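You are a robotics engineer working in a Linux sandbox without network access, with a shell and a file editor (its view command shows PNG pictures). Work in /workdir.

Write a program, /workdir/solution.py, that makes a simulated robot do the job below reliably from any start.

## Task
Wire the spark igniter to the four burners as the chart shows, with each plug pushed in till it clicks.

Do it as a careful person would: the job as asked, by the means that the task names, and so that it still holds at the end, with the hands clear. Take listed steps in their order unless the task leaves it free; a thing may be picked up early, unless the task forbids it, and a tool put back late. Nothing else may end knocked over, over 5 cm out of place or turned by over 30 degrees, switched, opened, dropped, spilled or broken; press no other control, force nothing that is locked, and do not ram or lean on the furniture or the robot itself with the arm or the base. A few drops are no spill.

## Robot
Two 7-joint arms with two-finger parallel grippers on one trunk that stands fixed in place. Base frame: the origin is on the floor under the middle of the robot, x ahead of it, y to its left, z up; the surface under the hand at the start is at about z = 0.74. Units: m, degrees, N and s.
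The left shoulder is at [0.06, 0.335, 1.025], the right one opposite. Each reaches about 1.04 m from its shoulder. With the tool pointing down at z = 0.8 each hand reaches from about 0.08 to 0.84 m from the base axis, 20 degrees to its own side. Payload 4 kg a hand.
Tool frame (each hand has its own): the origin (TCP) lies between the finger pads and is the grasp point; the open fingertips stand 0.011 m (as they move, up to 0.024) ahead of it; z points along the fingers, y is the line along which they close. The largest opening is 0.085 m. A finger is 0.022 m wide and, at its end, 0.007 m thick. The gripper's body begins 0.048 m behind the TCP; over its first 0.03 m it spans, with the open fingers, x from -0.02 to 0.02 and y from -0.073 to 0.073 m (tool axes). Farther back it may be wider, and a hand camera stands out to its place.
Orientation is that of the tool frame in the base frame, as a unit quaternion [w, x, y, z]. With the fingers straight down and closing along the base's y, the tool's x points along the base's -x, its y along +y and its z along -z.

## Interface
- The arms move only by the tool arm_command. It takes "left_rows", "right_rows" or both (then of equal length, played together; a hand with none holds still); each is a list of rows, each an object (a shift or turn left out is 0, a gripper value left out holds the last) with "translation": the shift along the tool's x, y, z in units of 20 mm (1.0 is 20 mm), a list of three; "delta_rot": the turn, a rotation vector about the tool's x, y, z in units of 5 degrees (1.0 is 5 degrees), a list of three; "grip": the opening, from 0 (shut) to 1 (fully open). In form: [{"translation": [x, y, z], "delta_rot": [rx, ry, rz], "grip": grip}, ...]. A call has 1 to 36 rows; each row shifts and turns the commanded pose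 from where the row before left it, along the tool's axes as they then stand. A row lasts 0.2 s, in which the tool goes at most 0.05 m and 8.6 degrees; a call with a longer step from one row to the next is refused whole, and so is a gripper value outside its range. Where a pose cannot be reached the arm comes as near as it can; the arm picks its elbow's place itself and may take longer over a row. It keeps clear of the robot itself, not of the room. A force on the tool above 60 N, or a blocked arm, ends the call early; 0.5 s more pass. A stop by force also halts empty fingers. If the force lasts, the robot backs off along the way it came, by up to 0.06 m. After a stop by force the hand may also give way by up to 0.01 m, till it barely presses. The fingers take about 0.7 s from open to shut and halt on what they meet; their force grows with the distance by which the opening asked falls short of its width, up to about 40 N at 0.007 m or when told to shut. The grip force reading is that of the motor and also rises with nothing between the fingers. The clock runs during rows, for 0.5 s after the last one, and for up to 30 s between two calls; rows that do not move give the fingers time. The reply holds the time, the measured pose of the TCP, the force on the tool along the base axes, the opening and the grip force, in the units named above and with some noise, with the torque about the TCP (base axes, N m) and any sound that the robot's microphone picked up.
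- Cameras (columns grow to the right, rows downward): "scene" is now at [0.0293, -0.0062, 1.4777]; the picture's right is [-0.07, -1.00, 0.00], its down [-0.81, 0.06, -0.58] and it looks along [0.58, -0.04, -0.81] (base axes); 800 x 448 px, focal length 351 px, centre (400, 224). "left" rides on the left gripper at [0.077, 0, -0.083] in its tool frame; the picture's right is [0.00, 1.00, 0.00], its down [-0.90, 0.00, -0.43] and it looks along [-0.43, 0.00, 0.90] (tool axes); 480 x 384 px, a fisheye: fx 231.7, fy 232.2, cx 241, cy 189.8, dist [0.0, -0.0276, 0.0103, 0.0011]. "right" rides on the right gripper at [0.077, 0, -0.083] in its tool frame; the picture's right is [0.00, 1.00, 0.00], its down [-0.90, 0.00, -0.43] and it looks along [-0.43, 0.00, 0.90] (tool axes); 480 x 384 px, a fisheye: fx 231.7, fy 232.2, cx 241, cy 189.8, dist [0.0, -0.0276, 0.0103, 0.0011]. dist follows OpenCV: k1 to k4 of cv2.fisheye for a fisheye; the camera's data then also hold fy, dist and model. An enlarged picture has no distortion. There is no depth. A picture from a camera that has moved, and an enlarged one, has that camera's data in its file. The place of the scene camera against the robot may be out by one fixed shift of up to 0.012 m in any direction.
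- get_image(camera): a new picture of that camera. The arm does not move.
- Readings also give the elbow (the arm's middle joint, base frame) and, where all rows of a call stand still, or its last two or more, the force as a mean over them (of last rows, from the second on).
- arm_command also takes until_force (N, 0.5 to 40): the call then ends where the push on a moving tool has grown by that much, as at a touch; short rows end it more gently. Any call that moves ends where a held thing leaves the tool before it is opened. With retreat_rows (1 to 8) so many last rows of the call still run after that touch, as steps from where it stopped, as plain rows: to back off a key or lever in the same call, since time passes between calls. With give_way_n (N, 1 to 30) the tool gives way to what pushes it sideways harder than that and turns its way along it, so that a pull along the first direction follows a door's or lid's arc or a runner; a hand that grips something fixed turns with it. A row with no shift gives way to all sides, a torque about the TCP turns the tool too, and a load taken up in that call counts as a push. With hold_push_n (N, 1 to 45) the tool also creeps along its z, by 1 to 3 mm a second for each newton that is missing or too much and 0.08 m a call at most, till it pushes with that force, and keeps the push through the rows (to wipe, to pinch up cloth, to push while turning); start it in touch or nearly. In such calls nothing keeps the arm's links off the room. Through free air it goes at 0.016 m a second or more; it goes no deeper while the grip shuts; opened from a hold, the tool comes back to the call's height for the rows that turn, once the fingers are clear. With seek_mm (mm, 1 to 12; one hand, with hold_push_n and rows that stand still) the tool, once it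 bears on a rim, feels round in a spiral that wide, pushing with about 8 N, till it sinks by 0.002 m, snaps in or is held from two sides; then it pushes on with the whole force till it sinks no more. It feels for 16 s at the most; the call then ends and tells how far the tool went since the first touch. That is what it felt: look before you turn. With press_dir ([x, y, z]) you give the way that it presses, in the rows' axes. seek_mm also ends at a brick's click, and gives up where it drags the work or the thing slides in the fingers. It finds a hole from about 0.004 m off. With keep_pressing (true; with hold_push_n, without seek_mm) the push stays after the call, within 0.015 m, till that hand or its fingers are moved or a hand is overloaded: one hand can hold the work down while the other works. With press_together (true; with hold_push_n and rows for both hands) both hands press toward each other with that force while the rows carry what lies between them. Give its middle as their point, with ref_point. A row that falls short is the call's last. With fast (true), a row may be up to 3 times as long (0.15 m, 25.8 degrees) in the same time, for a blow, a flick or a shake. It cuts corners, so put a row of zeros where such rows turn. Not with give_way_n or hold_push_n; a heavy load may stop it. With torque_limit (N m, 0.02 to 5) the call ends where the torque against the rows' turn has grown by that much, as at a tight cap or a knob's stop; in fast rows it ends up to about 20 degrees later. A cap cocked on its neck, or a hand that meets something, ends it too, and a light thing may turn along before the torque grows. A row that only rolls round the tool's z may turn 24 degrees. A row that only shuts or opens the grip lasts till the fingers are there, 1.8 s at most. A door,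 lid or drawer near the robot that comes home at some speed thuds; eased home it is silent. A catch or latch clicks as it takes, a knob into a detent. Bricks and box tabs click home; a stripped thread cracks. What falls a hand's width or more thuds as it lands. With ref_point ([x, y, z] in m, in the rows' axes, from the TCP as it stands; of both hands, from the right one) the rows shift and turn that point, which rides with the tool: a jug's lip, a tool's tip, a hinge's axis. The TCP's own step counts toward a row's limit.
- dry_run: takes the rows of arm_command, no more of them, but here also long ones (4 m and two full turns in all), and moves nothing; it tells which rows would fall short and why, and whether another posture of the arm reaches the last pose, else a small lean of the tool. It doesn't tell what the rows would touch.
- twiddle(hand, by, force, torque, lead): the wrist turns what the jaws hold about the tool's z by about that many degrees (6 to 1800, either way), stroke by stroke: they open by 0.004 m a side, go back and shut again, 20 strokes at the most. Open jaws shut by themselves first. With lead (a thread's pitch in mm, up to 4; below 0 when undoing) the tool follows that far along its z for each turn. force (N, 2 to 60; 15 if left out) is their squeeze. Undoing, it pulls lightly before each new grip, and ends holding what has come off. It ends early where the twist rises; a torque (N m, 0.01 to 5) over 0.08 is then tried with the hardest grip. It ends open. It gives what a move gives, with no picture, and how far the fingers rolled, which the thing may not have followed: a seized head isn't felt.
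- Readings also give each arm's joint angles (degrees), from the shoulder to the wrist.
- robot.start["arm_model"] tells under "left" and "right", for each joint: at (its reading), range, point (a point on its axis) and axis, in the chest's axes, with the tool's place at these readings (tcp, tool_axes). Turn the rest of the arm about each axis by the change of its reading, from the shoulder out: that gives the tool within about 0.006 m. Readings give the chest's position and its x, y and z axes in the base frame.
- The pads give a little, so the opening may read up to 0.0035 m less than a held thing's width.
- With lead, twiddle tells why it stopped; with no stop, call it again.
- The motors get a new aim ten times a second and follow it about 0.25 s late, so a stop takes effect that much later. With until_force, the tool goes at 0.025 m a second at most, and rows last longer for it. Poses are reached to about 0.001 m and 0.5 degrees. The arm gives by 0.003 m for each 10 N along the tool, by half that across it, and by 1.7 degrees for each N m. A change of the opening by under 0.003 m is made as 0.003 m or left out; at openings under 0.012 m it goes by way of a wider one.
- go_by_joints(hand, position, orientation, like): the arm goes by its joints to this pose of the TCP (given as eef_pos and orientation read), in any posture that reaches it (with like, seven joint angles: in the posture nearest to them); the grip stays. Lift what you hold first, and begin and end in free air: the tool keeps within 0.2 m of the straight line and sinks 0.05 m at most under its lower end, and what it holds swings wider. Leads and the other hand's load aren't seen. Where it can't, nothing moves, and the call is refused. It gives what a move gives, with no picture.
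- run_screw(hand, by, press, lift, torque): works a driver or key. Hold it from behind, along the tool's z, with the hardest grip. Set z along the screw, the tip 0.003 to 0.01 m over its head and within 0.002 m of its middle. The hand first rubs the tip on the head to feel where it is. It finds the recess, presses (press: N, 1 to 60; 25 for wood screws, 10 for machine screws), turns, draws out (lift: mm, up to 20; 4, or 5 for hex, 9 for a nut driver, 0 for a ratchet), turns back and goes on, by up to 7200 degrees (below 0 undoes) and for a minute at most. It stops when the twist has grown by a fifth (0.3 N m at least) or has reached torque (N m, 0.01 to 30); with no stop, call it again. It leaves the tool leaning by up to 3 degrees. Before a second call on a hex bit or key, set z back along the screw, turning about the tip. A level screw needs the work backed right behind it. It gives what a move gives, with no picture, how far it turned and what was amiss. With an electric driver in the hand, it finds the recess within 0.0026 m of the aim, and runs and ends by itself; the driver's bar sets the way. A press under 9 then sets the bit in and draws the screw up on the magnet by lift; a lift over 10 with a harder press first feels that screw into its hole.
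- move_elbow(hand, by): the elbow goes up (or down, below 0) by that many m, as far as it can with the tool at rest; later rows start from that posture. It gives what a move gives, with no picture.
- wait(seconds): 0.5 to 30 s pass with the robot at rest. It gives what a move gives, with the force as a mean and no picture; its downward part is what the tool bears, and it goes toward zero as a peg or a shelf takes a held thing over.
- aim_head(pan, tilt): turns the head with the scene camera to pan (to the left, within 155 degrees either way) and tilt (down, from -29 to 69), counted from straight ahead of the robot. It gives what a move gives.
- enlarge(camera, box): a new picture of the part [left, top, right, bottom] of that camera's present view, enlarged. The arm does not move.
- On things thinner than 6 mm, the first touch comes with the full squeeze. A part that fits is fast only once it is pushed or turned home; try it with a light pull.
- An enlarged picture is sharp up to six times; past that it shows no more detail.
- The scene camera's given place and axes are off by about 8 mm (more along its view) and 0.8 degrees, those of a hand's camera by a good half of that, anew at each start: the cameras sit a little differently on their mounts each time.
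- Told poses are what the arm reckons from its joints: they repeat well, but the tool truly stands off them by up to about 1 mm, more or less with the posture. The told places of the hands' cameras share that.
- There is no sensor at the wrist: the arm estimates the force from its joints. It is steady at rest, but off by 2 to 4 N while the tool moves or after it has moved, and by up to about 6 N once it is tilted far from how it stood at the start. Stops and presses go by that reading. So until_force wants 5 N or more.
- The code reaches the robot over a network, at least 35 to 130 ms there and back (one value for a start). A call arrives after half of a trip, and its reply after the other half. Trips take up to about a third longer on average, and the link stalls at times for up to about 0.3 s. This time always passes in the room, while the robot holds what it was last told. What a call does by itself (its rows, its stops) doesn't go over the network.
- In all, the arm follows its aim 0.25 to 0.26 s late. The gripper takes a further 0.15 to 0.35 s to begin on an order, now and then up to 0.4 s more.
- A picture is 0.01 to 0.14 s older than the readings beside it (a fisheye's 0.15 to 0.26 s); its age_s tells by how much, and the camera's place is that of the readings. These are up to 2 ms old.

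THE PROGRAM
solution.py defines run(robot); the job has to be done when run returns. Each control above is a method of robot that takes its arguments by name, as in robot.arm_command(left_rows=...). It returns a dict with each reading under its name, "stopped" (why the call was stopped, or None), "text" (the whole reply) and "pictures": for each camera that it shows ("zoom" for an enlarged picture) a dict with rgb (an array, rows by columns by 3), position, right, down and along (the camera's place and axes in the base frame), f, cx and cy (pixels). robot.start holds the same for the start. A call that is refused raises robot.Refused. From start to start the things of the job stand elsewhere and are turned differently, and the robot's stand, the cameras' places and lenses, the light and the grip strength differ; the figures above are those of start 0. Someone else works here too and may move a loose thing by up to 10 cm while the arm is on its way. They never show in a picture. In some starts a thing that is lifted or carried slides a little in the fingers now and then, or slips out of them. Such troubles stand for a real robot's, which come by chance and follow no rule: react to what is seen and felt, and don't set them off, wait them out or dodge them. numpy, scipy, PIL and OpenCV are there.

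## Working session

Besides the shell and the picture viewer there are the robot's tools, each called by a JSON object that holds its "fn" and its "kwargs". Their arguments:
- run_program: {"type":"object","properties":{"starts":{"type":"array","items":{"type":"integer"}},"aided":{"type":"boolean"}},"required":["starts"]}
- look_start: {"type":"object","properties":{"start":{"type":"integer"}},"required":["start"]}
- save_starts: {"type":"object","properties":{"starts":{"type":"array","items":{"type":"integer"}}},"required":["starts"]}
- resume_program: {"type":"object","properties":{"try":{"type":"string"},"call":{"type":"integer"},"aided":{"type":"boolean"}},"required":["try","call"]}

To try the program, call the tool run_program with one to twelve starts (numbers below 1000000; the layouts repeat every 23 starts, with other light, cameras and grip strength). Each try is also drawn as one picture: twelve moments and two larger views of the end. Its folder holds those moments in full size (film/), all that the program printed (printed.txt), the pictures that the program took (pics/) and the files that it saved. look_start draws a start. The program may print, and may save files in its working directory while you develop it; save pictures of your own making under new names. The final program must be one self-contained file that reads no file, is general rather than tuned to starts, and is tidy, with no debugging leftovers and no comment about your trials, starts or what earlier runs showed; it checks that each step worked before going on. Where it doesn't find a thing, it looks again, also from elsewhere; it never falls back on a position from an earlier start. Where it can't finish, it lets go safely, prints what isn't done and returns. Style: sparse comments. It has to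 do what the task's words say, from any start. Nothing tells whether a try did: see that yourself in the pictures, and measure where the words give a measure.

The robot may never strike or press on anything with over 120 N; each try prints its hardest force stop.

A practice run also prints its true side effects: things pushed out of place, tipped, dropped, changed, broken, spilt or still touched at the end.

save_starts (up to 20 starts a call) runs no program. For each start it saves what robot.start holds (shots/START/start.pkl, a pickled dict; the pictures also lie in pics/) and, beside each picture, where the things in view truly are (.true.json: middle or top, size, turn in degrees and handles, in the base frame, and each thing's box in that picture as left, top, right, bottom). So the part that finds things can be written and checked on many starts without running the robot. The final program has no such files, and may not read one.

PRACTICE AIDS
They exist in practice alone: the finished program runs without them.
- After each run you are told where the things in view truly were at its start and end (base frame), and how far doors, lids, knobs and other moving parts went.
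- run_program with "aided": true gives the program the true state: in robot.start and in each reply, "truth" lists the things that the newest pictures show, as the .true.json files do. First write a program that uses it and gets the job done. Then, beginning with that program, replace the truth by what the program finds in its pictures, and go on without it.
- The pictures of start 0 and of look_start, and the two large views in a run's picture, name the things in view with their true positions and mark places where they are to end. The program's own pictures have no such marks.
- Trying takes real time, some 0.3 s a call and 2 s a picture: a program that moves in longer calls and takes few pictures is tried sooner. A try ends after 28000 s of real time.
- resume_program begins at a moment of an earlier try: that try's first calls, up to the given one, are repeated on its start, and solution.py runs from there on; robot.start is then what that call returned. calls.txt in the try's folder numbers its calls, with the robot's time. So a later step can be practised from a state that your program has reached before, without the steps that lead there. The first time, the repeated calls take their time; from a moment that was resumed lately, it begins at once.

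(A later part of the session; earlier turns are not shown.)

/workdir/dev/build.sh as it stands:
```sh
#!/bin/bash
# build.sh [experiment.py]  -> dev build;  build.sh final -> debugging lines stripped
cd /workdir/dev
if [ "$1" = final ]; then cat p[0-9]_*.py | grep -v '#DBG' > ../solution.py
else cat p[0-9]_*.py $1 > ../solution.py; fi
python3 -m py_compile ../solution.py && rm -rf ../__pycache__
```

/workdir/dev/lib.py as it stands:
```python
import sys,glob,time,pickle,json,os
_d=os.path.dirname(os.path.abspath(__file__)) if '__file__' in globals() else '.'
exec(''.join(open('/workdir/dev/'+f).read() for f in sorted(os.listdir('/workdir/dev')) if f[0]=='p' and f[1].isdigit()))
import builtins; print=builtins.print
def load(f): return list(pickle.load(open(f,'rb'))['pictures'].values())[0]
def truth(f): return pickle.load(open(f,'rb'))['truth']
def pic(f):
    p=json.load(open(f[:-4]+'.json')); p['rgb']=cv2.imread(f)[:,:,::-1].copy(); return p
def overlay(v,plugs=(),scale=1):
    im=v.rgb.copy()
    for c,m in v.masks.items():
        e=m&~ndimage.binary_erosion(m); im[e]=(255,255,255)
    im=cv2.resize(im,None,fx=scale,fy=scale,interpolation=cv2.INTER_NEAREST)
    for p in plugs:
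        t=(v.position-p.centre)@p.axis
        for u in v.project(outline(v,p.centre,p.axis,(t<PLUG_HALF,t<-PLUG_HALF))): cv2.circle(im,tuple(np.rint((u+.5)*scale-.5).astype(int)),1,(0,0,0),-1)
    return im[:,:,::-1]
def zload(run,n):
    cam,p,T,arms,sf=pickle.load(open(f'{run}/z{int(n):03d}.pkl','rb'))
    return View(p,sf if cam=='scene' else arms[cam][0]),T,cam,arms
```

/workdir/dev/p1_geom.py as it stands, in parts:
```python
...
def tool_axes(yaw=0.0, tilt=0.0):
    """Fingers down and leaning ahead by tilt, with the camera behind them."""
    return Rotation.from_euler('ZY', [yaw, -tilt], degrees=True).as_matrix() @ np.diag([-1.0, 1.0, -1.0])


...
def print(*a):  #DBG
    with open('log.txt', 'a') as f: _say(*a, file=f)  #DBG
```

{"fn": "run_program", "kwargs": {"starts": [0,3,8,9,12,13], "aided": true}}

```text
start 0: the program ran to its end; ended at 475 s after 327 calls; force stops 0; side effects: none; picture: runs/012_start0/film.png
truly, at the start (base frame, m): red ignition lead middle [0.499, 0.109, 0.743]; red plug middle [0.646, 0.035, 0.748], turned -93.0 degrees; red plug middle [0.603, 0.159, 0.748], turned -106.0 degrees; yellow ignition lead middle [0.417, -0.037, 0.743]; yellow plug middle [0.508, 0.076, 0.748], turned -67.0 degrees; yellow plug middle [0.561, -0.053, 0.748], turned -67.0 degrees; blue ignition lead middle [0.52, 0.236, 0.744]; blue plug middle [0.662, 0.246, 0.748], turned -57.0 degrees; blue plug middle [0.593, 0.365, 0.748], turned -57.0 degrees; green ignition lead middle [0.421, -0.21, 0.743]; green plug middle [0.543, -0.131, 0.748], turned -86.0 degrees; green plug middle [0.553, -0.271, 0.748], turned -86.0 degrees
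truly, at the end (base frame, m): red ignition lead middle [0.594, 0.087, 0.768]; red plug middle [0.685, 0.069, 0.785], turned -90.0 degrees; red plug middle [0.685, 0.184, 0.785], turned -88.0 degrees; yellow ignition lead middle [0.565, -0.082, 0.761]; yellow plug middle [0.685, 0.023, 0.785], turned -90.0 degrees; yellow plug middle [0.685, -0.185, 0.785], turned -90.0 degrees; blue ignition lead middle [0.591, 0.151, 0.772]; blue plug middle [0.685, -0.023, 0.785], turned -92.0 degrees; blue plug middle [0.685, 0.305, 0.785], turned -89.0 degrees; green ignition lead middle [0.568, -0.187, 0.762]; green plug middle [0.684, -0.069, 0.785], turned -90.0 degrees; green plug middle [0.684, -0.305, 0.785], turned -90.0 degrees
seated 8 troubles 0 moves 1

start 3: the program ran to its end; ended at 466 s after 355 calls; force stops 0; side effects: none; picture: runs/012_start3/film.png
truly, at the start (base frame, m): red ignition lead middle [0.342, 0.076, 0.745]; red plug middle [0.454, -0.018, 0.749], turned -102.0 degrees; red plug middle [0.481, 0.119, 0.748], turned -101.0 degrees; yellow ignition lead middle [0.428, -0.044, 0.744]; yellow plug middle [0.538, 0.051, 0.748], turned -79.0 degrees; yellow plug middle [0.566, -0.088, 0.748], turned -79.0 degrees; blue ignition lead middle [0.409, 0.245, 0.743]; blue plug middle [0.543, 0.189, 0.748], turned -84.0 degrees; blue plug middle [0.528, 0.328, 0.748], turned -84.0 degrees; green ignition lead middle [0.306, -0.07, 0.743]; green plug middle [0.451, -0.07, 0.748], turned -116.0 degrees; green plug middle [0.384, -0.193, 0.748], turned -119.0 degrees
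truly, at the end (base frame, m): red ignition lead middle [0.46, 0.173, 0.761]; red plug middle [0.585, 0.119, 0.785], turned -89.0 degrees; red plug middle [0.585, 0.235, 0.785], turned -90.0 degrees; yellow ignition lead middle [0.464, -0.033, 0.759]; yellow plug middle [0.584, 0.073, 0.784], turned -90.0 degrees; yellow plug middle [0.585, -0.135, 0.785], turned -90.0 degrees; blue ignition lead middle [0.484, 0.192, 0.766]; blue plug middle [0.584, 0.028, 0.785], turned -93.0 degrees; blue plug middle [0.584, 0.354, 0.784], turned -88.0 degrees; green ignition lead middle [0.468, -0.136, 0.761]; green plug middle [0.584, -0.019, 0.785], turned -90.0 degrees; green plug middle [0.585, -0.255, 0.785], turned -90.0 degrees
seated 8 troubles 0 moves 1

start 8: the program ran to its end; ended at 512 s after 351 calls; force stops 0; side effects: none; picture: runs/012_start8/film.png
truly, at the start (base frame, m): red ignition lead middle [0.462, 0.093, 0.745]; red plug middle [0.595, 0.026, 0.748], turned -89.0 degrees; red plug middle [0.581, 0.162, 0.748], turned -92.0 degrees; yellow ignition lead middle [0.497, -0.115, 0.743]; yellow plug middle [0.616, -0.032, 0.748], turned -84.0 degrees; yellow plug middle [0.631, -0.171, 0.748], turned -84.0 degrees; blue ignition lead middle [0.481, 0.243, 0.744]; blue plug middle [0.623, 0.26, 0.748], turned -58.0 degrees; blue plug middle [0.546, 0.375, 0.748], turned -54.0 degrees; green ignition lead middle [0.595, -0.336, 0.743]; green plug middle [0.713, -0.251, 0.748], turned -83.0 degrees; green plug middle [0.73, -0.39, 0.748], turned -83.0 degrees
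truly, at the end (base frame, m): red ignition lead middle [0.56, 0.132, 0.761]; red plug middle [0.685, 0.069, 0.785], turned -90.0 degrees; red plug middle [0.685, 0.185, 0.785], turned -90.0 degrees; yellow ignition lead middle [0.565, -0.081, 0.76]; yellow plug middle [0.685, 0.023, 0.785], turned -90.0 degrees; yellow plug middle [0.685, -0.185, 0.785], turned -90.0 degrees; blue ignition lead middle [0.586, 0.143, 0.765]; blue plug middle [0.685, -0.023, 0.785], turned -91.0 degrees; blue plug middle [0.685, 0.305, 0.785], turned -89.0 degrees; green ignition lead middle [0.567, -0.188, 0.761]; green plug middle [0.684, -0.069, 0.785], turned -90.0 degrees; green plug middle [0.685, -0.305, 0.785], turned -90.0 degrees
seated 8 troubles 0 moves 3

start 9: the program ran to its end; ended at 73 s after 55 calls; force stops 0; side effects: none; picture: runs/012_start9/film.png
truly, at the start (base frame, m): red ignition lead middle [0.336, -0.002, 0.744]; red plug middle [0.443, -0.101, 0.748], turned -102.0 degrees; red plug middle [0.476, 0.04, 0.748], turned -103.0 degrees; yellow ignition lead middle [0.412, -0.155, 0.743]; yellow plug middle [0.547, -0.1, 0.748], turned -97.0 degrees; yellow plug middle [0.53, -0.239, 0.748], turned -97.0 degrees; blue ignition lead middle [0.279, 0.103, 0.743]; blue plug middle [0.387, 0.003, 0.748], turned -107.0 degrees; blue plug middle [0.417, 0.138, 0.748], turned -105.0 degrees; green ignition lead middle [0.358, -0.355, 0.743]; green plug middle [0.503, -0.353, 0.748], turned -118.0 degrees; green plug middle [0.437, -0.477, 0.748], turned -118.0 degrees
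truly, at the end (base frame, m): red ignition lead middle [0.336, -0.002, 0.744]; red plug middle [0.443, -0.101, 0.748], turned -102.0 degrees; red plug middle [0.476, 0.04, 0.748], turned -103.0 degrees; yellow ignition lead middle [0.412, -0.155, 0.743]; yellow plug middle [0.547, -0.1, 0.748], turned -97.0 degrees; yellow plug middle [0.53, -0.239, 0.748], turned -97.0 degrees; blue ignition lead middle [0.279, 0.103, 0.743]; blue plug middle [0.387, 0.003, 0.748], turned -107.0 degrees; blue plug middle [0.417, 0.138, 0.748], turned -105.0 degrees; green ignition lead middle [0.358, -0.355, 0.743]; green plug middle [0.503, -0.353, 0.748], turned -118.0 degrees; green plug middle [0.437, -0.477, 0.748], turned -118.0 degrees
seated 0 troubles 0 moves 0

start 12: the program ran to its end; ended at 494 s after 360 calls; force stops 0; side effects: none; picture: runs/012_start12/film.png
truly, at the start (base frame, m): red ignition lead middle [0.48, -0.121, 0.744]; red plug middle [0.625, -0.119, 0.748], turned -62.0 degrees; red plug middle [0.557, 0.002, 0.748], turned -56.0 degrees; yellow ignition lead middle [0.502, -0.099, 0.744]; yellow plug middle [0.647, -0.069, 0.748], turned -107.0 degrees; yellow plug middle [0.599, -0.211, 0.748], turned -110.0 degrees; blue ignition lead middle [0.532, 0.294, 0.743]; blue plug middle [0.642, 0.198, 0.748], turned -102.0 degrees; blue plug middle [0.672, 0.335, 0.748], turned -102.0 degrees; green ignition lead middle [0.524, -0.17, 0.746]; green plug middle [0.679, -0.175, 0.748], turned -128.0 degrees; green plug middle [0.592, -0.286, 0.748], turned -128.0 degrees
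truly, at the end (base frame, m): red ignition lead middle [0.569, 0.042, 0.761]; red plug middle [0.684, 0.019, 0.785], turned -89.0 degrees; red plug middle [0.685, 0.135, 0.785], turned -90.0 degrees; yellow ignition lead middle [0.565, -0.124, 0.761]; yellow plug middle [0.685, -0.027, 0.785], turned -90.0 degrees; yellow plug middle [0.685, -0.235, 0.785], turned -90.0 degrees; blue ignition lead middle [0.585, 0.097, 0.766]; blue plug middle [0.685, -0.073, 0.785], turned -91.0 degrees; blue plug middle [0.685, 0.255, 0.785], turned -89.0 degrees; green ignition lead middle [0.569, -0.25, 0.762]; green plug middle [0.684, -0.119, 0.784], turned -90.0 degrees; green plug middle [0.685, -0.355, 0.785], turned -90.0 degrees
seated 8 troubles 2 moves 1

start 13: the program ran to its end; ended at 430 s after 299 calls; force stops 0; side effects: none; picture: runs/012_start13/film.png
truly, at the start (base frame, m): red ignition lead middle [0.382, 0.066, 0.743]; red plug middle [0.471, -0.048, 0.748], turned -113.0 degrees; red plug middle [0.527, 0.08, 0.748], turned -113.0 degrees; yellow ignition lead middle [0.47, -0.097, 0.743]; yellow plug middle [0.579, -0.012, 0.748], turned -76.0 degrees; yellow plug middle [0.613, -0.148, 0.748], turned -76.0 degrees; blue ignition lead middle [0.375, 0.253, 0.743]; blue plug middle [0.453, 0.13, 0.748], turned -119.0 degrees; blue plug middle [0.521, 0.253, 0.748], turned -119.0 degrees; green ignition lead middle [0.537, -0.406, 0.743]; green plug middle [0.624, -0.29, 0.748], turned -66.0 degrees; green plug middle [0.682, -0.418, 0.748], turned -66.0 degrees
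truly, at the end (base frame, m): red ignition lead middle [0.51, 0.125, 0.761]; red plug middle [0.635, 0.069, 0.785], turned -90.0 degrees; red plug middle [0.635, 0.185, 0.785], turned -90.0 degrees; yellow ignition lead middle [0.515, -0.072, 0.761]; yellow plug middle [0.635, 0.023, 0.785], turned -90.0 degrees; yellow plug middle [0.634, -0.185, 0.785], turned -90.0 degrees; blue ignition lead middle [0.536, 0.141, 0.765]; blue plug middle [0.635, -0.023, 0.785], turned -91.0 degrees; blue plug middle [0.635, 0.305, 0.785], turned -90.0 degrees; green ignition lead middle [0.507, -0.277, 0.752]; green plug middle [0.622, -0.289, 0.748], turned -115.0 degrees; green plug middle [0.635, -0.305, 0.785], turned -90.0 degrees
seated 7 troubles 5 moves 1
```

```bash
cd /workdir; cat runs/012_start9/log.txt | cut -c1-200; echo ======; grep -v '     push' runs/012_start13/log.txt | cut -c1-170 | tail -50
```

```text
   adjust 26 [4.2985 1.3897 8.5801] [ 0.1247 -0.342   0.5061] rms 0.1546680795111543 0.3627955236924243
   counts [6 5 5 3 2 5 0 0]
   short right [ 0.5783 -0.1276  0.8824] [ 0.5776 -0.128   0.8827] 0.0041
   short right [ 0.559  -0.3696  0.8475] [ 0.5676 -0.2375  0.87  ] 0.1342
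   adjust 24 [-1.9089  3.434  10.2853] [ 0.4499  0.3441 -0.4077] rms 0.1150536955005606 0.2943306156848125
   counts [3 4 4 6 0 0 4 3]
   short right [ 0.33 -0.45  1.08] [ 0.525  -0.3316  0.9299] 0.2731
the right hand did not get where it should
   short right [ 0.33 -0.45  1.08] [ 0.4852 -0.3506  0.9594] 0.2203
the right hand did not get where it should
not done: leads not plugged in at both ends: red, yellow, green, blue
seated {}
======
   hole True [0.0006 0.2814 0.573 ] tilt 13.7 ahead 0.0027 depth 0.0197
   heard snap 229.1
   relaxed [-0.8  1.5  1.9]
   seat 5 gap -0.8 [0.6356 0.1851 0.7841] yaw 0.1 pitch 0.4 score 1.00 ERR [ 0.6  0.1 -0.9] yaw 0 tilt 89 pic 168
step 237.1 left red [ 0.4809 -0.0452  0.7477] -42 -> 0
   top [ 0.4813 -0.0443  0.7476] yaw -41.2 pitch -0.5 score 0.98 ERR [ 1.3 -0.3 -0.4] yaw -0 tilt 90 pic 173
   near [ 0.4817 -0.0442  0.7469] yaw -41.1 pitch 0.8 score 0.97 ERR [ 1.7 -0.2 -1.1] yaw -0 tilt 90 pic 177
   gripped 0.0161 0.027993743995469056 [0.8 1.4 3.6]
   held [0.5945 0.0684 0.7831] yaw -0.7 pitch 0.5 score 1.00 from guess [-0.3 -0.2 -0.1] 0.6 ERR [ 0.5  0.4 -0.9] yaw 0 tilt 89 pic 184
   hole True [0.0003 0.1395 0.0847] tilt 13.4 ahead 0.0024 depth 0.0217
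   heard snap 271.7
   relaxed [-1.8  2.8  0.9]
   seat 0 gap -0.8 [0.6358 0.0694 0.7842] yaw -0.2 pitch 0.5 score 1.00 ERR [ 0.8  0.4 -0.8] yaw -0 tilt 89 pic 197
step 280.8 left blue [0.4541 0.1294 0.7477] -42 -> 2
   top [0.4549 0.1298 0.7471] yaw -41.4 pitch -0.3 score 0.96 ERR [ 0.9 -0.2 -0.9] yaw -0 tilt 90 pic 202
moving the blue plug to a free place
   shift [0.4146 0.1686 0.7644] -47.448691423684295 -> [0.449  0.1324 0.7644] -6.1274802333288125 0.0022
   gripped 0.0031 0.02429374399546902 [2.1 0.  3. ]
step 301.9 left blue [0.4985 0.1135 0.7477] -32 -> 2
   top [0.4981 0.1139 0.747 ] yaw -33.7 pitch -0.3 score 0.98 ERR [ 1.1 -0.1 -1. ] yaw -1 tilt 90 pic 215
   near [0.4982 0.114  0.7471] yaw -33.5 pitch 0.8 score 0.99 ERR [ 1.2 -0.  -0.9] yaw -0 tilt 90 pic 219
   gripped 0.0156 0.026593743995468988 [1.2 0.6 2.6]
   held [ 0.5944 -0.023   0.7825] yaw -0.1 pitch 0.2 score 1.00 from guess [-0.2 -0.1 -0. ] 0.4 ERR [ 1.4  0.  -0.5] yaw -0 tilt 89 pic 226
   hole True [0.0005 0.2125 0.3363] tilt 13.5 ahead 0.0036 depth 0.0200
   heard snap 337.1
   relaxed [-2.8  0.8  2.3]
   seat 2 gap -0.8 [ 0.6359 -0.0223  0.7842] yaw -0.1 pitch 0.4 score 1.00 ERR [ 0.9  0.7 -0.8] yaw 1 tilt 89 pic 241
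step 118.6 right green [ 0.6856 -0.4177  0.7477] 21 -> 7
   short right [ 0.6784 -0.4177  0.8797] [ 0.6804 -0.4218  0.8798] 0.0046
   top [ 0.6824 -0.418   0.7474] yaw 24.1 pitch -0.1 score 1.00 ERR [ 0.4 -0.  -0.6] yaw 0 tilt 90 pic 248
   near [ 0.6818 -0.4179  0.7483] yaw 24.2 pitch 0.2 score 1.00 ERR [-0.2  0.1  0.3] yaw 0 tilt 90 pic 252
   gripped 0.0161 0.026493743995469 [0.7 0.8 2.6]
   held [ 0.593  -0.3055  0.7846] yaw -0.4 pitch 1.2 score 1.00 from guess [-0.3 -0.6  0.2] 1.0 ERR [ 0.  -0.5  0.6] yaw -0 tilt 90 pic 259
   hole True [-0.0002 -0.0874  0.1637] tilt 13.7 ahead 0.0035 depth 0.0184
   heard snap 381.6
   relaxed [-6.1  0.9  2.5]
   seat 7 gap -0.8 [ 0.6343 -0.3058  0.7856] yaw -0.3 pitch 0.3 score 0.96 ERR [-0.7 -0.8  0.6] yaw -0 tilt 90 pic 272
step 389.7 right green [ 0.6278 -0.2927  0.7477] -24 -> 3
trying again: the green plug is not where it was
step 397.6 right green [ 0.6273 -0.2922  0.7477] -24 -> 3
trying again: the green plug is not where it was
step 405.4 right green [ 0.6276 -0.2926  0.7477] -24 -> 3
trying again: the green plug is not where it was
step 413.3 right green [ 0.6275 -0.2921  0.7477] -24 -> 3
trying again: the green plug is not where it was
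step 421.1 right green [ 0.6277 -0.2928  0.7477] -24 -> 3
trying again: the green plug is not where it was
step 430.3 right green [ 0.6277 -0.2924  0.7477] -24 -> 3
not done: leads not plugged in at both ends: green
seated {6: 'yellow', 1: 'yellow', 4: 'blue', 5: 'red', 0: 'red', 2: 'blue', 7: 'green'}
```

```bash
cd /workdir; tail -14 runs/012_start9/calls.txt | cut -c1-330; ls runs/012_start9/film | head -20
```

```text
42 59.9 s wait
43 60.0 s enlarge
44 61.6 s arm_command
45 62.8 s wait
46 63.8 s arm_command
47 65.7 s arm_command
48 66.8 s wait
49 67.0 s enlarge
50 68.3 s arm_command
51 69.4 s wait
52 70.2 s arm_command
53 71.3 s arm_command
54 72.4 s wait
55 73.4 s arm_command
00_0s.png
01_7s.png
02_14s.png
03_20s.png
04_25s.png
05_31s.png
06_42s.png
07_47s.png
08_54s.png
09_60s.png
10_71s.png
11_73s.png
```

View /workdir/runs/012_start9/film.png

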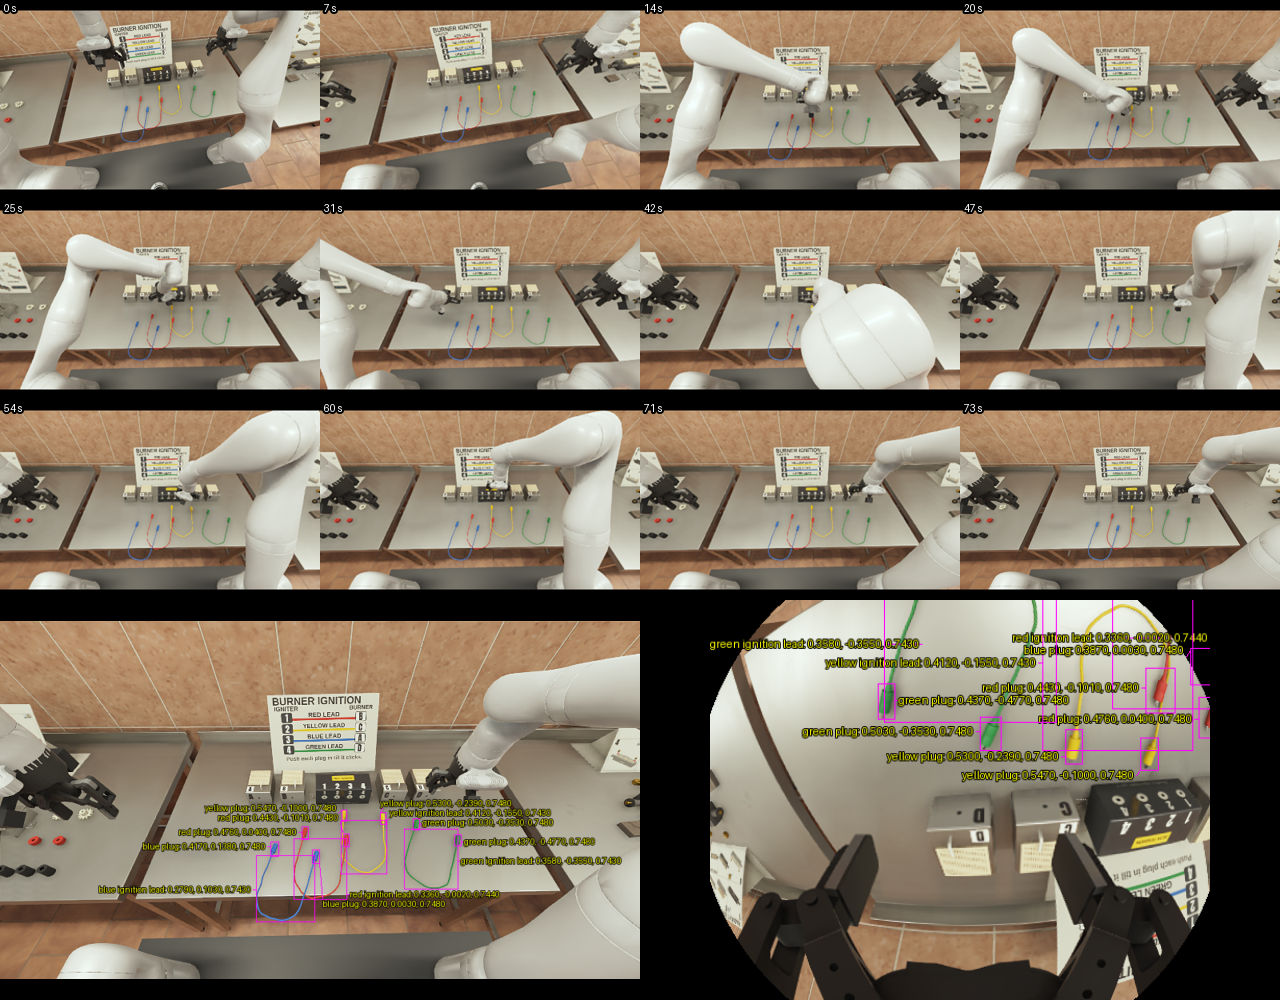

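```bash
cd /workdir; python3 - <<'E'
import pickle,glob,numpy as np
np.set_printoptions(precision=2,suppress=True,linewidth=200)
for i in sorted(int(f.split('/')[1]) for f in glob.glob('shots/*/start.pkl')):
    s=pickle.load(open(f'shots/{i}/start.pkl','rb'))
    print(i,np.round(s['left_joint angles']).astype(int),np.round(s['right_joint angles']).astype(int),np.array(s['left_eef_pos']),np.array(s['right_eef_pos']))
print(s['arm_model']['left']['range'],s['arm_model']['right']['range']); print(np.array(s['arm_model']['left']['axis']));print(np.array(s['arm_model']['left']['point']))
E
grep -h -A0 'joint angles' runs/011_start1/log.txt | head -3; ls runs/012_start9 runs/012_start9/pics | head -40
```

```text
0 [  2  16 -33  76   9  90 146] [ -4  16 -38  79  10  89 147] [0.43 0.15 1.12] [ 0.43 -0.17  1.12]
1 [ 17  21 -22  69   8  92 143] [-36  33 -74  87  31  84 141] [0.45 0.1  1.12] [ 0.47 -0.27  1.04]
2 [  0  13 -29  85   6  83 151] [-18  20 -56  88  16  81 141] [0.42 0.18 1.09] [ 0.42 -0.18  1.07]
3 [-46  38 -88  92  38  87 136] [ 12  20 -25  78   8  83 143] [0.45 0.3  1.04] [ 0.45 -0.11  1.07]
4 [ -6  24 -32  80  13  79 153] [-35  20 -74  87  19  87 141] [0.5  0.21 1.04] [ 0.41 -0.21  1.1 ]
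5 [-16   8 -38  88   5  86 158] [ -5  30 -41  77  20  80 144] [0.4  0.23 1.11] [ 0.52 -0.17  1.03]
6 [ -4  15 -36  84   9  84 148] [ -8  18 -43  88  12  79 144] [0.43 0.17 1.09] [ 0.43 -0.17  1.06]
7 [  8  21 -30  84  11  78 142] [-31  33 -69  87  31  81 140] [0.44 0.12 1.04] [ 0.48 -0.25  1.03]
8 [-21  29 -46  78  21  81 155] [-19  32 -58  82  28  80 140] [0.52 0.27 1.04] [ 0.5  -0.21  1.02]
9 [ 13  18 -22  78   7  85 145] [  22   32   56   81  -27   80 -146] [0.44 0.12 1.09] [ 0.54 -0.42  1.01]
10 [ -4  15 -37  83   9  85 147] [-36  33 -76  86  32  86 140] [0.43 0.17 1.09] [ 0.47 -0.27  1.05]
11 [ -8  23 -32  85  12  75 155] [ -2  16 -37  78   9  90 147] [0.49 0.23 1.02] [ 0.43 -0.16  1.12]
12 [  7  20 -30  79  10  84 144] [-13  16 -46  87  11  82 147] [0.44 0.13 1.08] [ 0.42 -0.18  1.08]
13 [ -7  19 -25  86   8  76 162] [-13  30 -49  80  22  80 144] [0.48 0.25 1.04] [ 0.51 -0.2   1.03]
14 [  7  22 -33  82  12  80 140] [-38  34 -74  92  33  80 140] [0.44 0.11 1.05] [ 0.47 -0.27  1.01]
15 [123 -41  76  92  40  97 135] [ -4  31 -44  74  22  83 143] [0.43 0.33 1.08] [ 0.52 -0.16  1.04]
16 [ -9  14 -40  83   9  86 149] [ 16  22 -23  72   8  88 142] [0.42 0.19 1.1 ] [ 0.45 -0.09  1.1 ]
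17 [ 13  24 -29  81  12  77 138] [-38  18 -76  86  18  90 143] [0.45 0.09 1.03] [ 0.4  -0.22  1.12]
18 [ 12  21 -28  78  10  83 141] [-48  31 -85  86  31  91 145] [0.45 0.11 1.07] [ 0.45 -0.31  1.09]
19 [-16  23 -61  82  20  87 136] [-28  31 -66  82  28  85 142] [0.43 0.16 1.09] [ 0.49 -0.24  1.05]
20 [ 23  18 -26  87   8  77 130] [-41  32 -79  87  32  87 142] [0.37 0.05 1.04] [ 0.46 -0.29  1.06]
21 [ -5  30 -39  79  19  78 146] [-29  22 -71  88  21  85 137] [0.51 0.17 1.02] [ 0.42 -0.2   1.08]
22 [  0  14 -30  86   7  82 151] [-27  28 -58  88  24  77 147] [0.42 0.18 1.08] [ 0.48 -0.25  1.02]
23 [-12  21 -54  81  16  86 139] [-30  30 -65  86  27  82 144] [0.43 0.16 1.09] [ 0.48 -0.25  1.04]
24 [-12  32 -51  80  25  79 141] [-23  29 -58  82  25  82 145] [0.51 0.19 1.02] [ 0.49 -0.23  1.05]
25 [-20  30 -54  85  24  78 145] [-18  30 -55  79  24  83 144] [0.49 0.23 1.02] [ 0.5  -0.21  1.05]
46 [-29  36 -72  86  34  83 136] [ -7  16 -42  80  10  88 146] [0.49 0.23 1.03] [ 0.43 -0.17  1.11]
47 [-17  24 -63  82  21  87 135] [-39  27 -87  88  27  90 132] [0.43 0.16 1.09] [ 0.4  -0.22  1.1 ]
[[-175.0, 175.0], [-126.0, 126.0], [-175.0, 175.0], [2.0, 145.0], [-175.0, 175.0], [-117.0, 117.0], [-175.0, 175.0]] [[-175.0, 175.0], [-126.0, 126.0], [-175.0, 175.0], [2.0, 145.0], [-175.0, 175.0], [-117.0, 117.0], [-175.0, 175.0]]
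[[ 0.    0.   -1.  ]
 [-0.29  0.96  0.  ]
 [ 0.39  0.12  0.92]
 [ 0.65  0.67 -0.36]
 [ 0.7  -0.71 -0.06]
 [ 0.71  0.7   0.  ]
 [-0.    0.   -1.  ]]
[[ 0.06  0.33 -0.13]
 [ 0.06  0.34  0.  ]
 [ 0.14  0.37  0.19]
 [ 0.21  0.39  0.39]
 [ 0.36  0.23  0.38]
 [ 0.43  0.16  0.37]
 [ 0.43  0.16  0.2 ]]
runs/012_start9:
calls.txt
film
film.png
log.txt
pics
printed.txt
solution.py
z005.pkl
z006.pkl
z007.pkl
z010.pkl
z013.pkl
z016.pkl
z019.pkl
z022.pkl
z025.pkl
z029.pkl
z032.pkl
z035.pkl
z038.pkl
z043.pkl
z049.pkl

runs/012_start9/pics:
000_left.json
000_left.png
000_right.json
000_right.png
000_scene.json
000_scene.png
005_scene.json
005_scene.png
006_zoom.json
006_zoom.png
007_zoom.json
007_zoom.png
008_zoom.json
008_zoom.png
012_zoom.json
```

```bash
cd /workdir/dev; ls ../runs/012_start13/*.pkl | tail -4; cat > show.py <<'E'
from lib import *
ims=[]
for a in sys.argv[1:]:
    r,n=a.split(':'); r=glob.glob(f'../runs/{r}')[0]
    v,T,cam,_=zload(r,n); im=v.rgb[:,:,::-1]
    im=cv2.resize(im,None,fx=600/im.shape[0],fy=600/im.shape[0],interpolation=cv2.INTER_CUBIC)
    if cam!='scene': im=im[::-1,::-1]
    ims.append(im)
cv2.imwrite('../v/a.png',np.hstack(ims))
E
python3 - <<'E'
import glob,pickle
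for f in sorted(glob.glob('../runs/012_start13/z*.pkl'))[-12:]: print(f[-8:],pickle.load(open(f,'rb'))[0],end='; ')
E
```

```text
../runs/012_start13/z292.pkl
../runs/012_start13/z294.pkl
../runs/012_start13/z297.pkl
../runs/012_start13/z299.pkl
z272.pkl right; z274.pkl scene; z277.pkl right; z279.pkl scene; z282.pkl right; z284.pkl scene; z287.pkl right; z289.pkl scene; z292.pkl right; z294.pkl scene; z297.pkl right; z299.pkl scene; 
```

```bash
cd /workdir; for s in 0 3 8 12; do echo == $s; grep -E 'step|shift|again|moving|short|stop|sought|slid|pop|not home' runs/012_start$s/log.txt | cut -c1-150; done; for s in 0 3 8 12 13; do awk '/push/{gsub(/[][]/," "); if (-$3>m) m=-$3} /snap/{printf "%.0f ", m; m=0} END{print ""}' runs/012_start$s/log.txt; done
```

```text
== 0
step 39.4 left red [0.6481 0.0355 0.7483] -2 -> 0
step 107.8 left red [0.6028 0.1607 0.7483] -18 -> 5
step 148.4 left blue [0.5939 0.3657 0.7483] 36 -> 4
step 66.7 right green [ 0.5551 -0.2704  0.7483] 6 -> 7
step 232.0 right green [ 0.5481 -0.1297  0.7483] 24 -> 3
step 275.7 right yellow [ 0.5615 -0.0523  0.7483] 24 -> 6
step 189.5 left yellow [0.5243 0.0793 0.7483] 52 -> 1
step 364.3 left blue [0.6654 0.247  0.7483] 37 -> 2
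moving the blue plug to a free place
   shift [0.6066 0.2024 0.765 ] 34.74843397244226 -> [0.5619 0.2472 0.765 ] -3.997106072374727 0.0022
step 386.6 left blue [0.6385 0.2509 0.7483] 30 -> 2
== 3
step 33.1 left yellow [0.5391 0.0503 0.748 ] 12 -> 1
step 61.3 right yellow [ 0.5666 -0.0886  0.748 ] 12 -> 6
step 96.9 left blue [0.5296 0.3284 0.748 ] 6 -> 4
step 169.8 left blue [0.5463 0.1885 0.748 ] 6 -> 2
step 133.9 right green [ 0.456  -0.0735  0.748 ] -28 -> 3
step 250.4 right green [ 0.3883 -0.1972  0.748 ] -36 -> 7
step 211.1 left red [ 0.4704 -0.0111  0.748 ] -6 -> 0
   short left [ 0.5154 -0.0111  0.88  ] [ 0.5171 -0.0086  0.8789] 0.0032
step 333.6 left red [0.4846 0.1189 0.748 ] 156 -> 5
moving the red plug to a free place
   shift [0.4292 0.1367 0.7647] -18.63347748262393 -> [0.4653 0.16   0.7647] -9.329108107044888 0.0022
step 355.0 left red [0.5193 0.1507 0.748 ] -12 -> 5
   stop left 394.8 [0.5746 0.2358 0.8082] [-1.6 -1.6 -2. ] 3 (left hand): it sank and bears again, or is held from two sides
   sought 0.004761055330429073 [-1.6 -1.6 -2. ] stopped in row 3 (left hand): it sank and bears again, or is held from two sides; the commanded pose i
   stop left 406.0 [0.5779 0.2353 0.811 ] [-6.4 -1.4  0. ] 1 (left hand): the arm was blocked; the commanded pose is now the
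== 8
step 62.4 right yellow [ 0.6329 -0.171   0.749 ] 6 -> 6
step 102.6 right yellow [ 0.6187 -0.0311  0.749 ] 6 -> 1
step 33.8 left red [0.5833 0.1631 0.749 ] 0 -> 5
step 187.6 left blue [0.5501 0.3799 0.749 ] 36 -> 4
step 229.8 left blue [0.6295 0.2636 0.749 ] 45 -> 2
step 279.7 left red [0.5805 0.027  0.749 ] -22 -> 0
moving the red plug to a free place
   shift [0.5447 0.042  0.7657] -19.55715771100554 -> [0.5697 0.0853 0.7657] -19.55715771100554 0.0022
step 302.7 left red [0.6223 0.0684 0.749 ] -18 -> 0
   short left [0.6673 0.0684 0.881 ] [0.6693 0.0702 0.8832] 0.0034
step 145.9 right green [ 0.733  -0.3888  0.749 ] 6 -> 7
moving the green plug to a free place
   shift [ 0.6708 -0.397   0.7657] 7.00548048614516 -> [ 0.5708 -0.397   0.7657] 7.00548048614516 0.0022
step 367.0 right green [ 0.6339 -0.3923  0.749 ] 6 -> 7
step 408.9 right green [ 0.7152 -0.2488  0.749 ] -15 -> 3
moving the green plug to a free place
   shift [ 0.6124 -0.2138  0.7657] -23.59279928935453 -> [ 0.5145 -0.1934  0.7657] -15.782257769227567 0.0022
step 432.3 right green [ 0.6202 -0.2267  0.749 ] -20 -> 3
== 12
step 64.0 right yellow [ 0.6507 -0.0694  0.7509] -18 -> 1
step 102.3 right yellow [ 0.5999 -0.2111  0.7509] -18 -> 6
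step 38.1 left blue [0.6765 0.3378 0.7509] -12 -> 4
step 175.9 left blue [0.6462 0.1974 0.7509] 6 -> 2
   slid [ 0.645  -0.0699  0.7873] yaw 2.2 pitch 0.2 score 1.00 from guess [ 0.6  2.2 -0.1] 0.2 ERR [1.  1.1 4.3] yaw 0 tilt 90 pic 147
step 137.7 right green [ 0.5958 -0.2885  0.7509] -38 -> 7
trying again: the plug does not sit well in the fingers
step 254.1 right red [ 0.627  -0.1169  0.7509] 27 -> 0
step 223.0 left red [0.551  0.0058 0.7509] 12 -> 5
moving the red plug to a free place
   shift [ 0.5178 -0.0007  0.7676] 11.992008897454156 -> [0.5944 0.0636 0.7676] 11.992008897454156 0.0022
   short left [0.5944 0.0636 0.7756] [0.5929 0.064  0.7729] 0.0032
step 319.9 left red [0.6364 0.0741 0.7509] 12 -> 5
step 293.5 right green [ 0.6368 -0.3537  0.7509] -12 -> 7
step 393.1 right green [ 0.6846 -0.1743  0.7509] -6 -> 3
trying again: the plug does not sit well in the fingers
step 423.5 right green [ 0.6387 -0.1138  0.7509] 22 -> 3
22 21 25 24 24 20 19 17 
18 16 16 14 17 21 18 43 
22 24 23 21 18 15 23 20 
18 16 15 18 15 21 22 17 
26 24 20 22 20 22 18 
```

```bash
cd /workdir/dev; python3 show.py 012_start13:277 012_start13:274; python3 - <<'E'
import cv2
im=cv2.imread('../v/a.png'); cv2.imwrite('../v/a.png',im)
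E
cd ..; grep -A32 'step 355.0' runs/012_start3/log.txt | cut -c1-170 | tail -30; grep -A8 'step 137.7\|step 393.1' runs/012_start12/log.txt | cut -c1-170
```

```text
   gripped 0.0158 0.026860408732779284 [ 0.2 -1.6  2.7]
   held [0.5444 0.2341 0.7844] yaw -0.0 pitch 0.3 score 1.00 from guess [-0.5  0.1 -0.2] 0.2 ERR [0.4 0.1 0.4] yaw -0 tilt 90 pic 280
   hole True [ 0.0001  0.216  -0.0216] tilt 14.7 ahead 0.0032 depth 0.0200
     push 0.0024 [-8.1  1.8  2.5]
   stop left 394.8 [0.5746 0.2358 0.8082] [-1.6 -1.6 -2. ] 3 (left hand): it sank and bears again, or is held from two sides
   sought 0.004761055330429073 [-1.6 -1.6 -2. ] stopped in row 3 (left hand): it sank and bears again, or is held from two sides; the commanded pose is now the measured o
     push 0.0048 [ 0.  -0.9 -2.5]
     push 0.0048 [-6.  -0.2  0.4]
     push 0.0048 [-13.    0.8   4.1]
     push 0.0048 [-17.7   1.1   4.1]
     push 0.0048 [-22.8   1.7   3.5]
     push 0.0048 [-28.7   2.    5. ]
     push 0.0049 [-33.4   1.3   4.7]
     push 0.0047 [-38.7   1.8   4.7]
     push 0.0049 [-41.9   1.5   5.8]
     push 0.0051 [-42.5   0.5   4.6]
     push 0.0051 [-42.7   0.3   2.9]
     push 0.0051 [-42.9   0.3   3.1]
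     push 0.0051 [-42.5  -0.4   1.3]
     push 0.0052 [-42.5  -0.8   1. ]
   stop left 406.0 [0.5779 0.2353 0.811 ] [-6.4 -1.4  0. ] 1 (left hand): the arm was blocked; the commanded pose is now the
     push 0.0052 [-4.8 -0.7 -0.5]
     push 0.0052 [-10.4  -0.2   1.8]
     push 0.0052 [-15.8   0.4   1.6]
     push 0.0052 [-19.4   0.7   2.8]
     push 0.0052 [-24.9   1.3   4.7]
     push 0.0051 [-30.2   1.8   4.9]
     push 0.0052 [-35.1   0.7   4.6]
     push 0.0052 [-39.5   0.4   5.7]
     push 0.0052 [-41.   -1.4   3.7]
step 137.7 right green [ 0.5958 -0.2885  0.7509] -38 -> 7
   top [ 0.5934 -0.2865  0.7503] yaw -37.9 pitch -0.3 score 0.98 ERR [ 1.4 -0.5  2.3] yaw 0 tilt 90 pic 166
   near [ 0.5937 -0.2865  0.7487] yaw -38.0 pitch 0.1 score 0.98 ERR [ 1.7 -0.5  0.7] yaw 0 tilt 90 pic 170
   gripped 0.0159 0.028368003559244404 [-1.1  0.2  0.8]
   held [ 0.6462 -0.354   0.7878] yaw -0.4 pitch 0.2 score 1.00 from guess [0.4 0.1 0.3] 0.2 ERR [1.2 0.  1.8] yaw -0 tilt 90 pic 177
trying again: the plug does not sit well in the fingers
step 254.1 right red [ 0.627  -0.1169  0.7509] 27 -> 0
   top [ 0.6257 -0.1183  0.7507] yaw 27.6 pitch -0.3 score 0.96 ERR [ 1.7 -0.3  2.7] yaw -0 tilt 90 pic 186
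   near [ 0.6255 -0.1179  0.7499] yaw 27.9 pitch -0.6 score 0.97 ERR [1.5 0.1 1.9] yaw -0 tilt 90 pic 190
--
step 393.1 right green [ 0.6846 -0.1743  0.7509] -6 -> 3
   top [ 0.681  -0.1748  0.7505] yaw -4.6 pitch -0.3 score 0.98 ERR [1.  0.2 2.5] yaw 0 tilt 90 pic 289
   near [ 0.6812 -0.1749  0.7492] yaw -4.7 pitch 0.0 score 0.98 ERR [1.2 0.1 1.2] yaw 0 tilt 90 pic 293
   gripped 0.0156 0.02856800355924438 [-2.   0.3 -0.1]
   held [ 0.6447 -0.1195  0.7876] yaw 0.6 pitch 0.2 score 1.00 from guess [0.1 0.3 0.1] 0.3 ERR [1.7 0.5 1.6] yaw -0 tilt 90 pic 300
trying again: the plug does not sit well in the fingers
step 423.5 right green [ 0.6387 -0.1138  0.7509] 22 -> 3
   top [ 0.6343 -0.1161  0.7504] yaw 22.9 pitch -0.3 score 0.98 ERR [ 1.3 -0.1  2.4] yaw -0 tilt 90 pic 309
   near [ 0.6342 -0.1158  0.7497] yaw 22.8 pitch -0.5 score 0.99 ERR [1.2 0.2 1.7] yaw -0 tilt 90 pic 313
```

View /workdir/v/a.png

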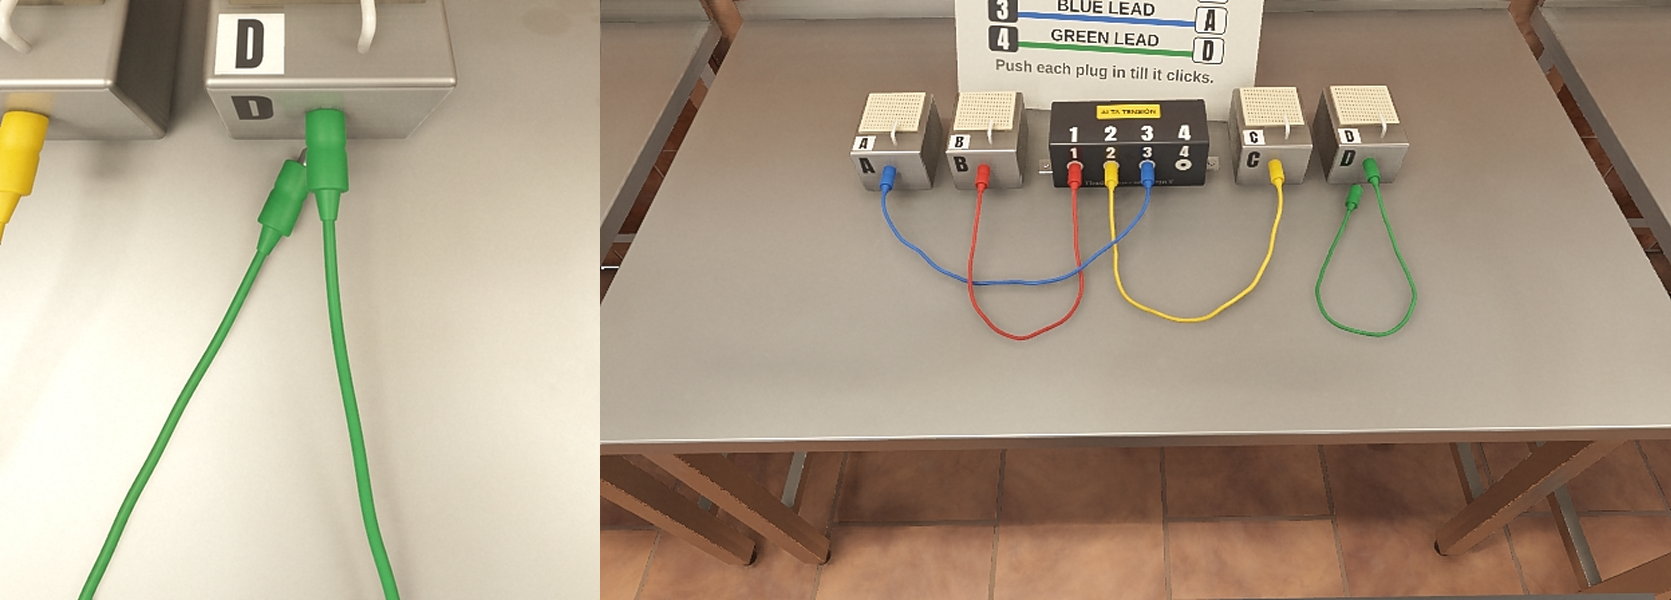

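```bash
cd /workdir; grep -A60 'step 355.0' runs/012_start3/log.txt | cut -c1-170 | tail -30 | head -16; grep 'adjust\|counts' runs/012_start12/log.txt; awk '$2>385 && $2<440' runs/012_start3/calls.txt | tr '\n' ';' | sed 's/ s arm_command//g'; cd dev; python3 show.py 012_start3:280 $(ls ../runs/012_start3/z3[01]*.pkl | head -2 | sed 's/.*z\(...\).pkl/012_start3:\1/')
```

```text
     push 0.0052 [-15.8   0.4   1.6]
     push 0.0052 [-19.4   0.7   2.8]
     push 0.0052 [-24.9   1.3   4.7]
     push 0.0051 [-30.2   1.8   4.9]
     push 0.0052 [-35.1   0.7   4.6]
     push 0.0052 [-39.5   0.4   5.7]
     push 0.0052 [-41.   -1.4   3.7]
   relaxed [-6.5 -0.8  1.4]
   held [0.546  0.2341 0.7845] yaw -0.2 pitch 0.2 score 1.00 from guess [ 0.1 -0.1  0.1] 0.4 ERR [ 1.  -0.9 -0.5] yaw -0 tilt 90 pic 313
   hole True [-0.     -0.0553  0.1712] tilt 14.3 ahead 0.0033 depth 0.0199
     push 0.0026 [-4.6  2.1  1.2]
     push 0.0038 [-9.1  2.1  3.1]
     push 0.0047 [-12.1   2.7   3.3]
     push 0.0051 [-15.9   1.4   3.3]
     push 0.0057 [-21.3   1.6   5.4]
     push 0.0063 [-25.1   2.    4.2]
   adjust 24 [-0.2139  0.5359 -5.1593] [0.0377 0.0832 0.2753] rms 0.42137493757099215 1.4501248972830734
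   counts [6 5 3 3 3 4 0 0]
   adjust 24 [ 5.0149 -3.2644 -6.3073] [0.0949 0.0965 0.0358] rms 0.07271536097225051 0.18942346331473847
   counts [3 3 5 6 0 0 4 3]
286 394.8;287 395.6;288 396.3;289 397.1;290 397.9;291 398.6;292 399.4;293 400.1;294 400.9;295 401.6;296 402.4;297 403.1;298 403.9;299 404.7;300 406.0;301 406.7;302 407.5;303 408.3;304 409.0;305 409.8;306 410.5;307 411.3;308 412.1;309 412.8;310 413.6;311 414.9;312 416.0 s wait;313 416.1 s enlarge;314 417.3;315 418.4 s wait;316 419.1;317 420.1;318 420.8;319 421.6;320 422.4;321 423.1;322 423.9;323 424.6;324 425.4;325 427.0;326 428.3;327 429.4 s wait;328 429.4 s enlarge;329 432.7;330 436.6;331 437.6 s wait;332 437.7 s enlarge;333 439.1;
```

View /workdir/v/a.png

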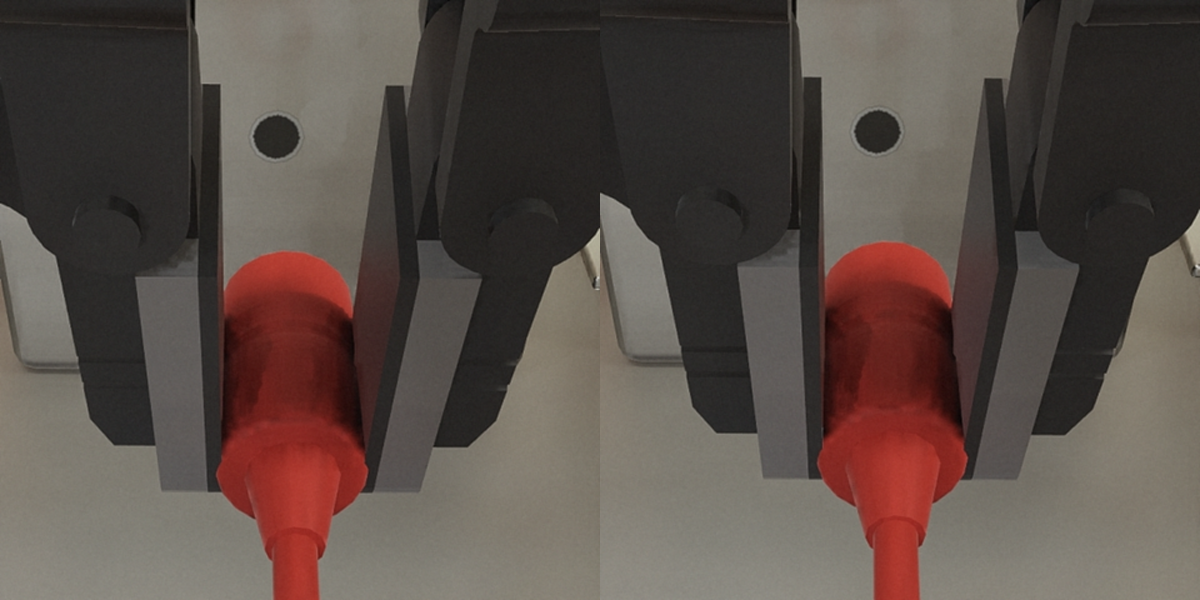

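```bash
cd /workdir; grep -h -A3 '   hole' runs/012_start*/log.txt | grep push | awk '{gsub(/[][]/," "); printf "%.1f/%.0f ", $2*1000, -$3; if (NR%3==0) printf "| "}'; echo; cat > dev/e7.py <<'E'


def run(robot):
    def show(tag, r):
        w, x, y, z = r['left_orientation']
        R = Rotation.from_quat([x, y, z, w]).as_matrix()
        e = Rotation.from_matrix(R @ tool_axes(0, 0).T).as_euler('ZYX', degrees=True)
        _say(tag, np.array(r['left_eef_pos']), e.round(1), np.array(r['left_wrist_force']), np.array(r['left_torque']), r.get('heard'), (r.get('stopped') or '')[:70])
        return R
    def truth():
        t = robot.get_image(camera='left')['truth']
        t = t['things'] if isinstance(t, dict) else t
        _say([(p['centre'], p['yaw'], p['tilt']) for p in t if p['name'] == 'red plug'])
    R = show('start', robot.start); truth()
    r = robot.arm_command(left_rows=[{'translation': [0, 0, 0]}] * 3, hold_push_n=14, seek_mm=6, press_dir=R[0].tolist())
    R = show('sought', r); truth()
    for i in range(7):
        r = robot.arm_command(left_rows=[{'translation': (R[0] * 0.15).tolist()}]); show('push', r)
    truth()
E
cd dev; ./build.sh e7.py; sed -n 283,287p ../runs/012_start3/calls.txt
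```

```text
2.8/4 3.5/7 4.6/12 | 2.7/5 3.8/9 4.9/11 | 3.1/3 4.2/9 5.4/11 | 3.8/4 4.5/8 5.8/13 | 2.5/5 3.8/9 5.1/13 | 3.0/4 3.8/7 5.0/10 | 2.2/4 3.0/7 4.3/11 | 3.5/4 5.2/6 6.1/9 | 2.8/4 3.3/7 4.8/11 | 3.1/5 4.5/8 5.2/11 | 2.9/4 4.6/6 5.5/10 | 3.4/4 4.0/10 5.5/12 | 3.1/5 4.7/8 5.4/12 | 3.3/7 4.5/10 5.8/14 | 2.8/4 3.8/9 5.1/13 | 2.2/6 3.8/8 4.7/12 | 2.5/9 5.0/7 2.8/6 | 3.5/9 4.7/12 2.6/6 | 4.0/9 4.4/12 2.5/3 | 3.9/6 4.3/10 2.9/3 | 4.9/6 5.7/10 2.6/2 | 3.7/6 5.0/10 3.1/5 | 4.9/10 5.3/12 4.5/3 | 5.4/6 6.6/11 2.5/6 | 4.1/9 4.6/12 3.0/4 | 4.4/8 5.4/12 3.1/6 | 4.8/9 5.6/12 2.6/4 | 3.2/7 4.0/10 2.6/6 | 3.3/9 4.5/13 2.7/5 | 4.8/8 5.2/11 2.4/8 | 2.6/5 3.8/9 4.7/12 | 2.3/6 3.5/10 4.7/13 | 2.5/6 3.3/10 3.6/14 | 3.3/5 4.1/7 4.8/11 | 3.5/5 5.0/7 5.4/11 | 3.1/4 3.5/9 4.9/10 | 3.7/5 5.2/7 6.1/10 | 2.4/6 3.3/11 4.4/15 | 2.8/6 3.9/10 4.4/13 | 
283 379.6 s arm_command
284 380.6 s arm_command
285 381.4 s arm_command
286 394.8 s arm_command
287 395.6 s arm_command
```

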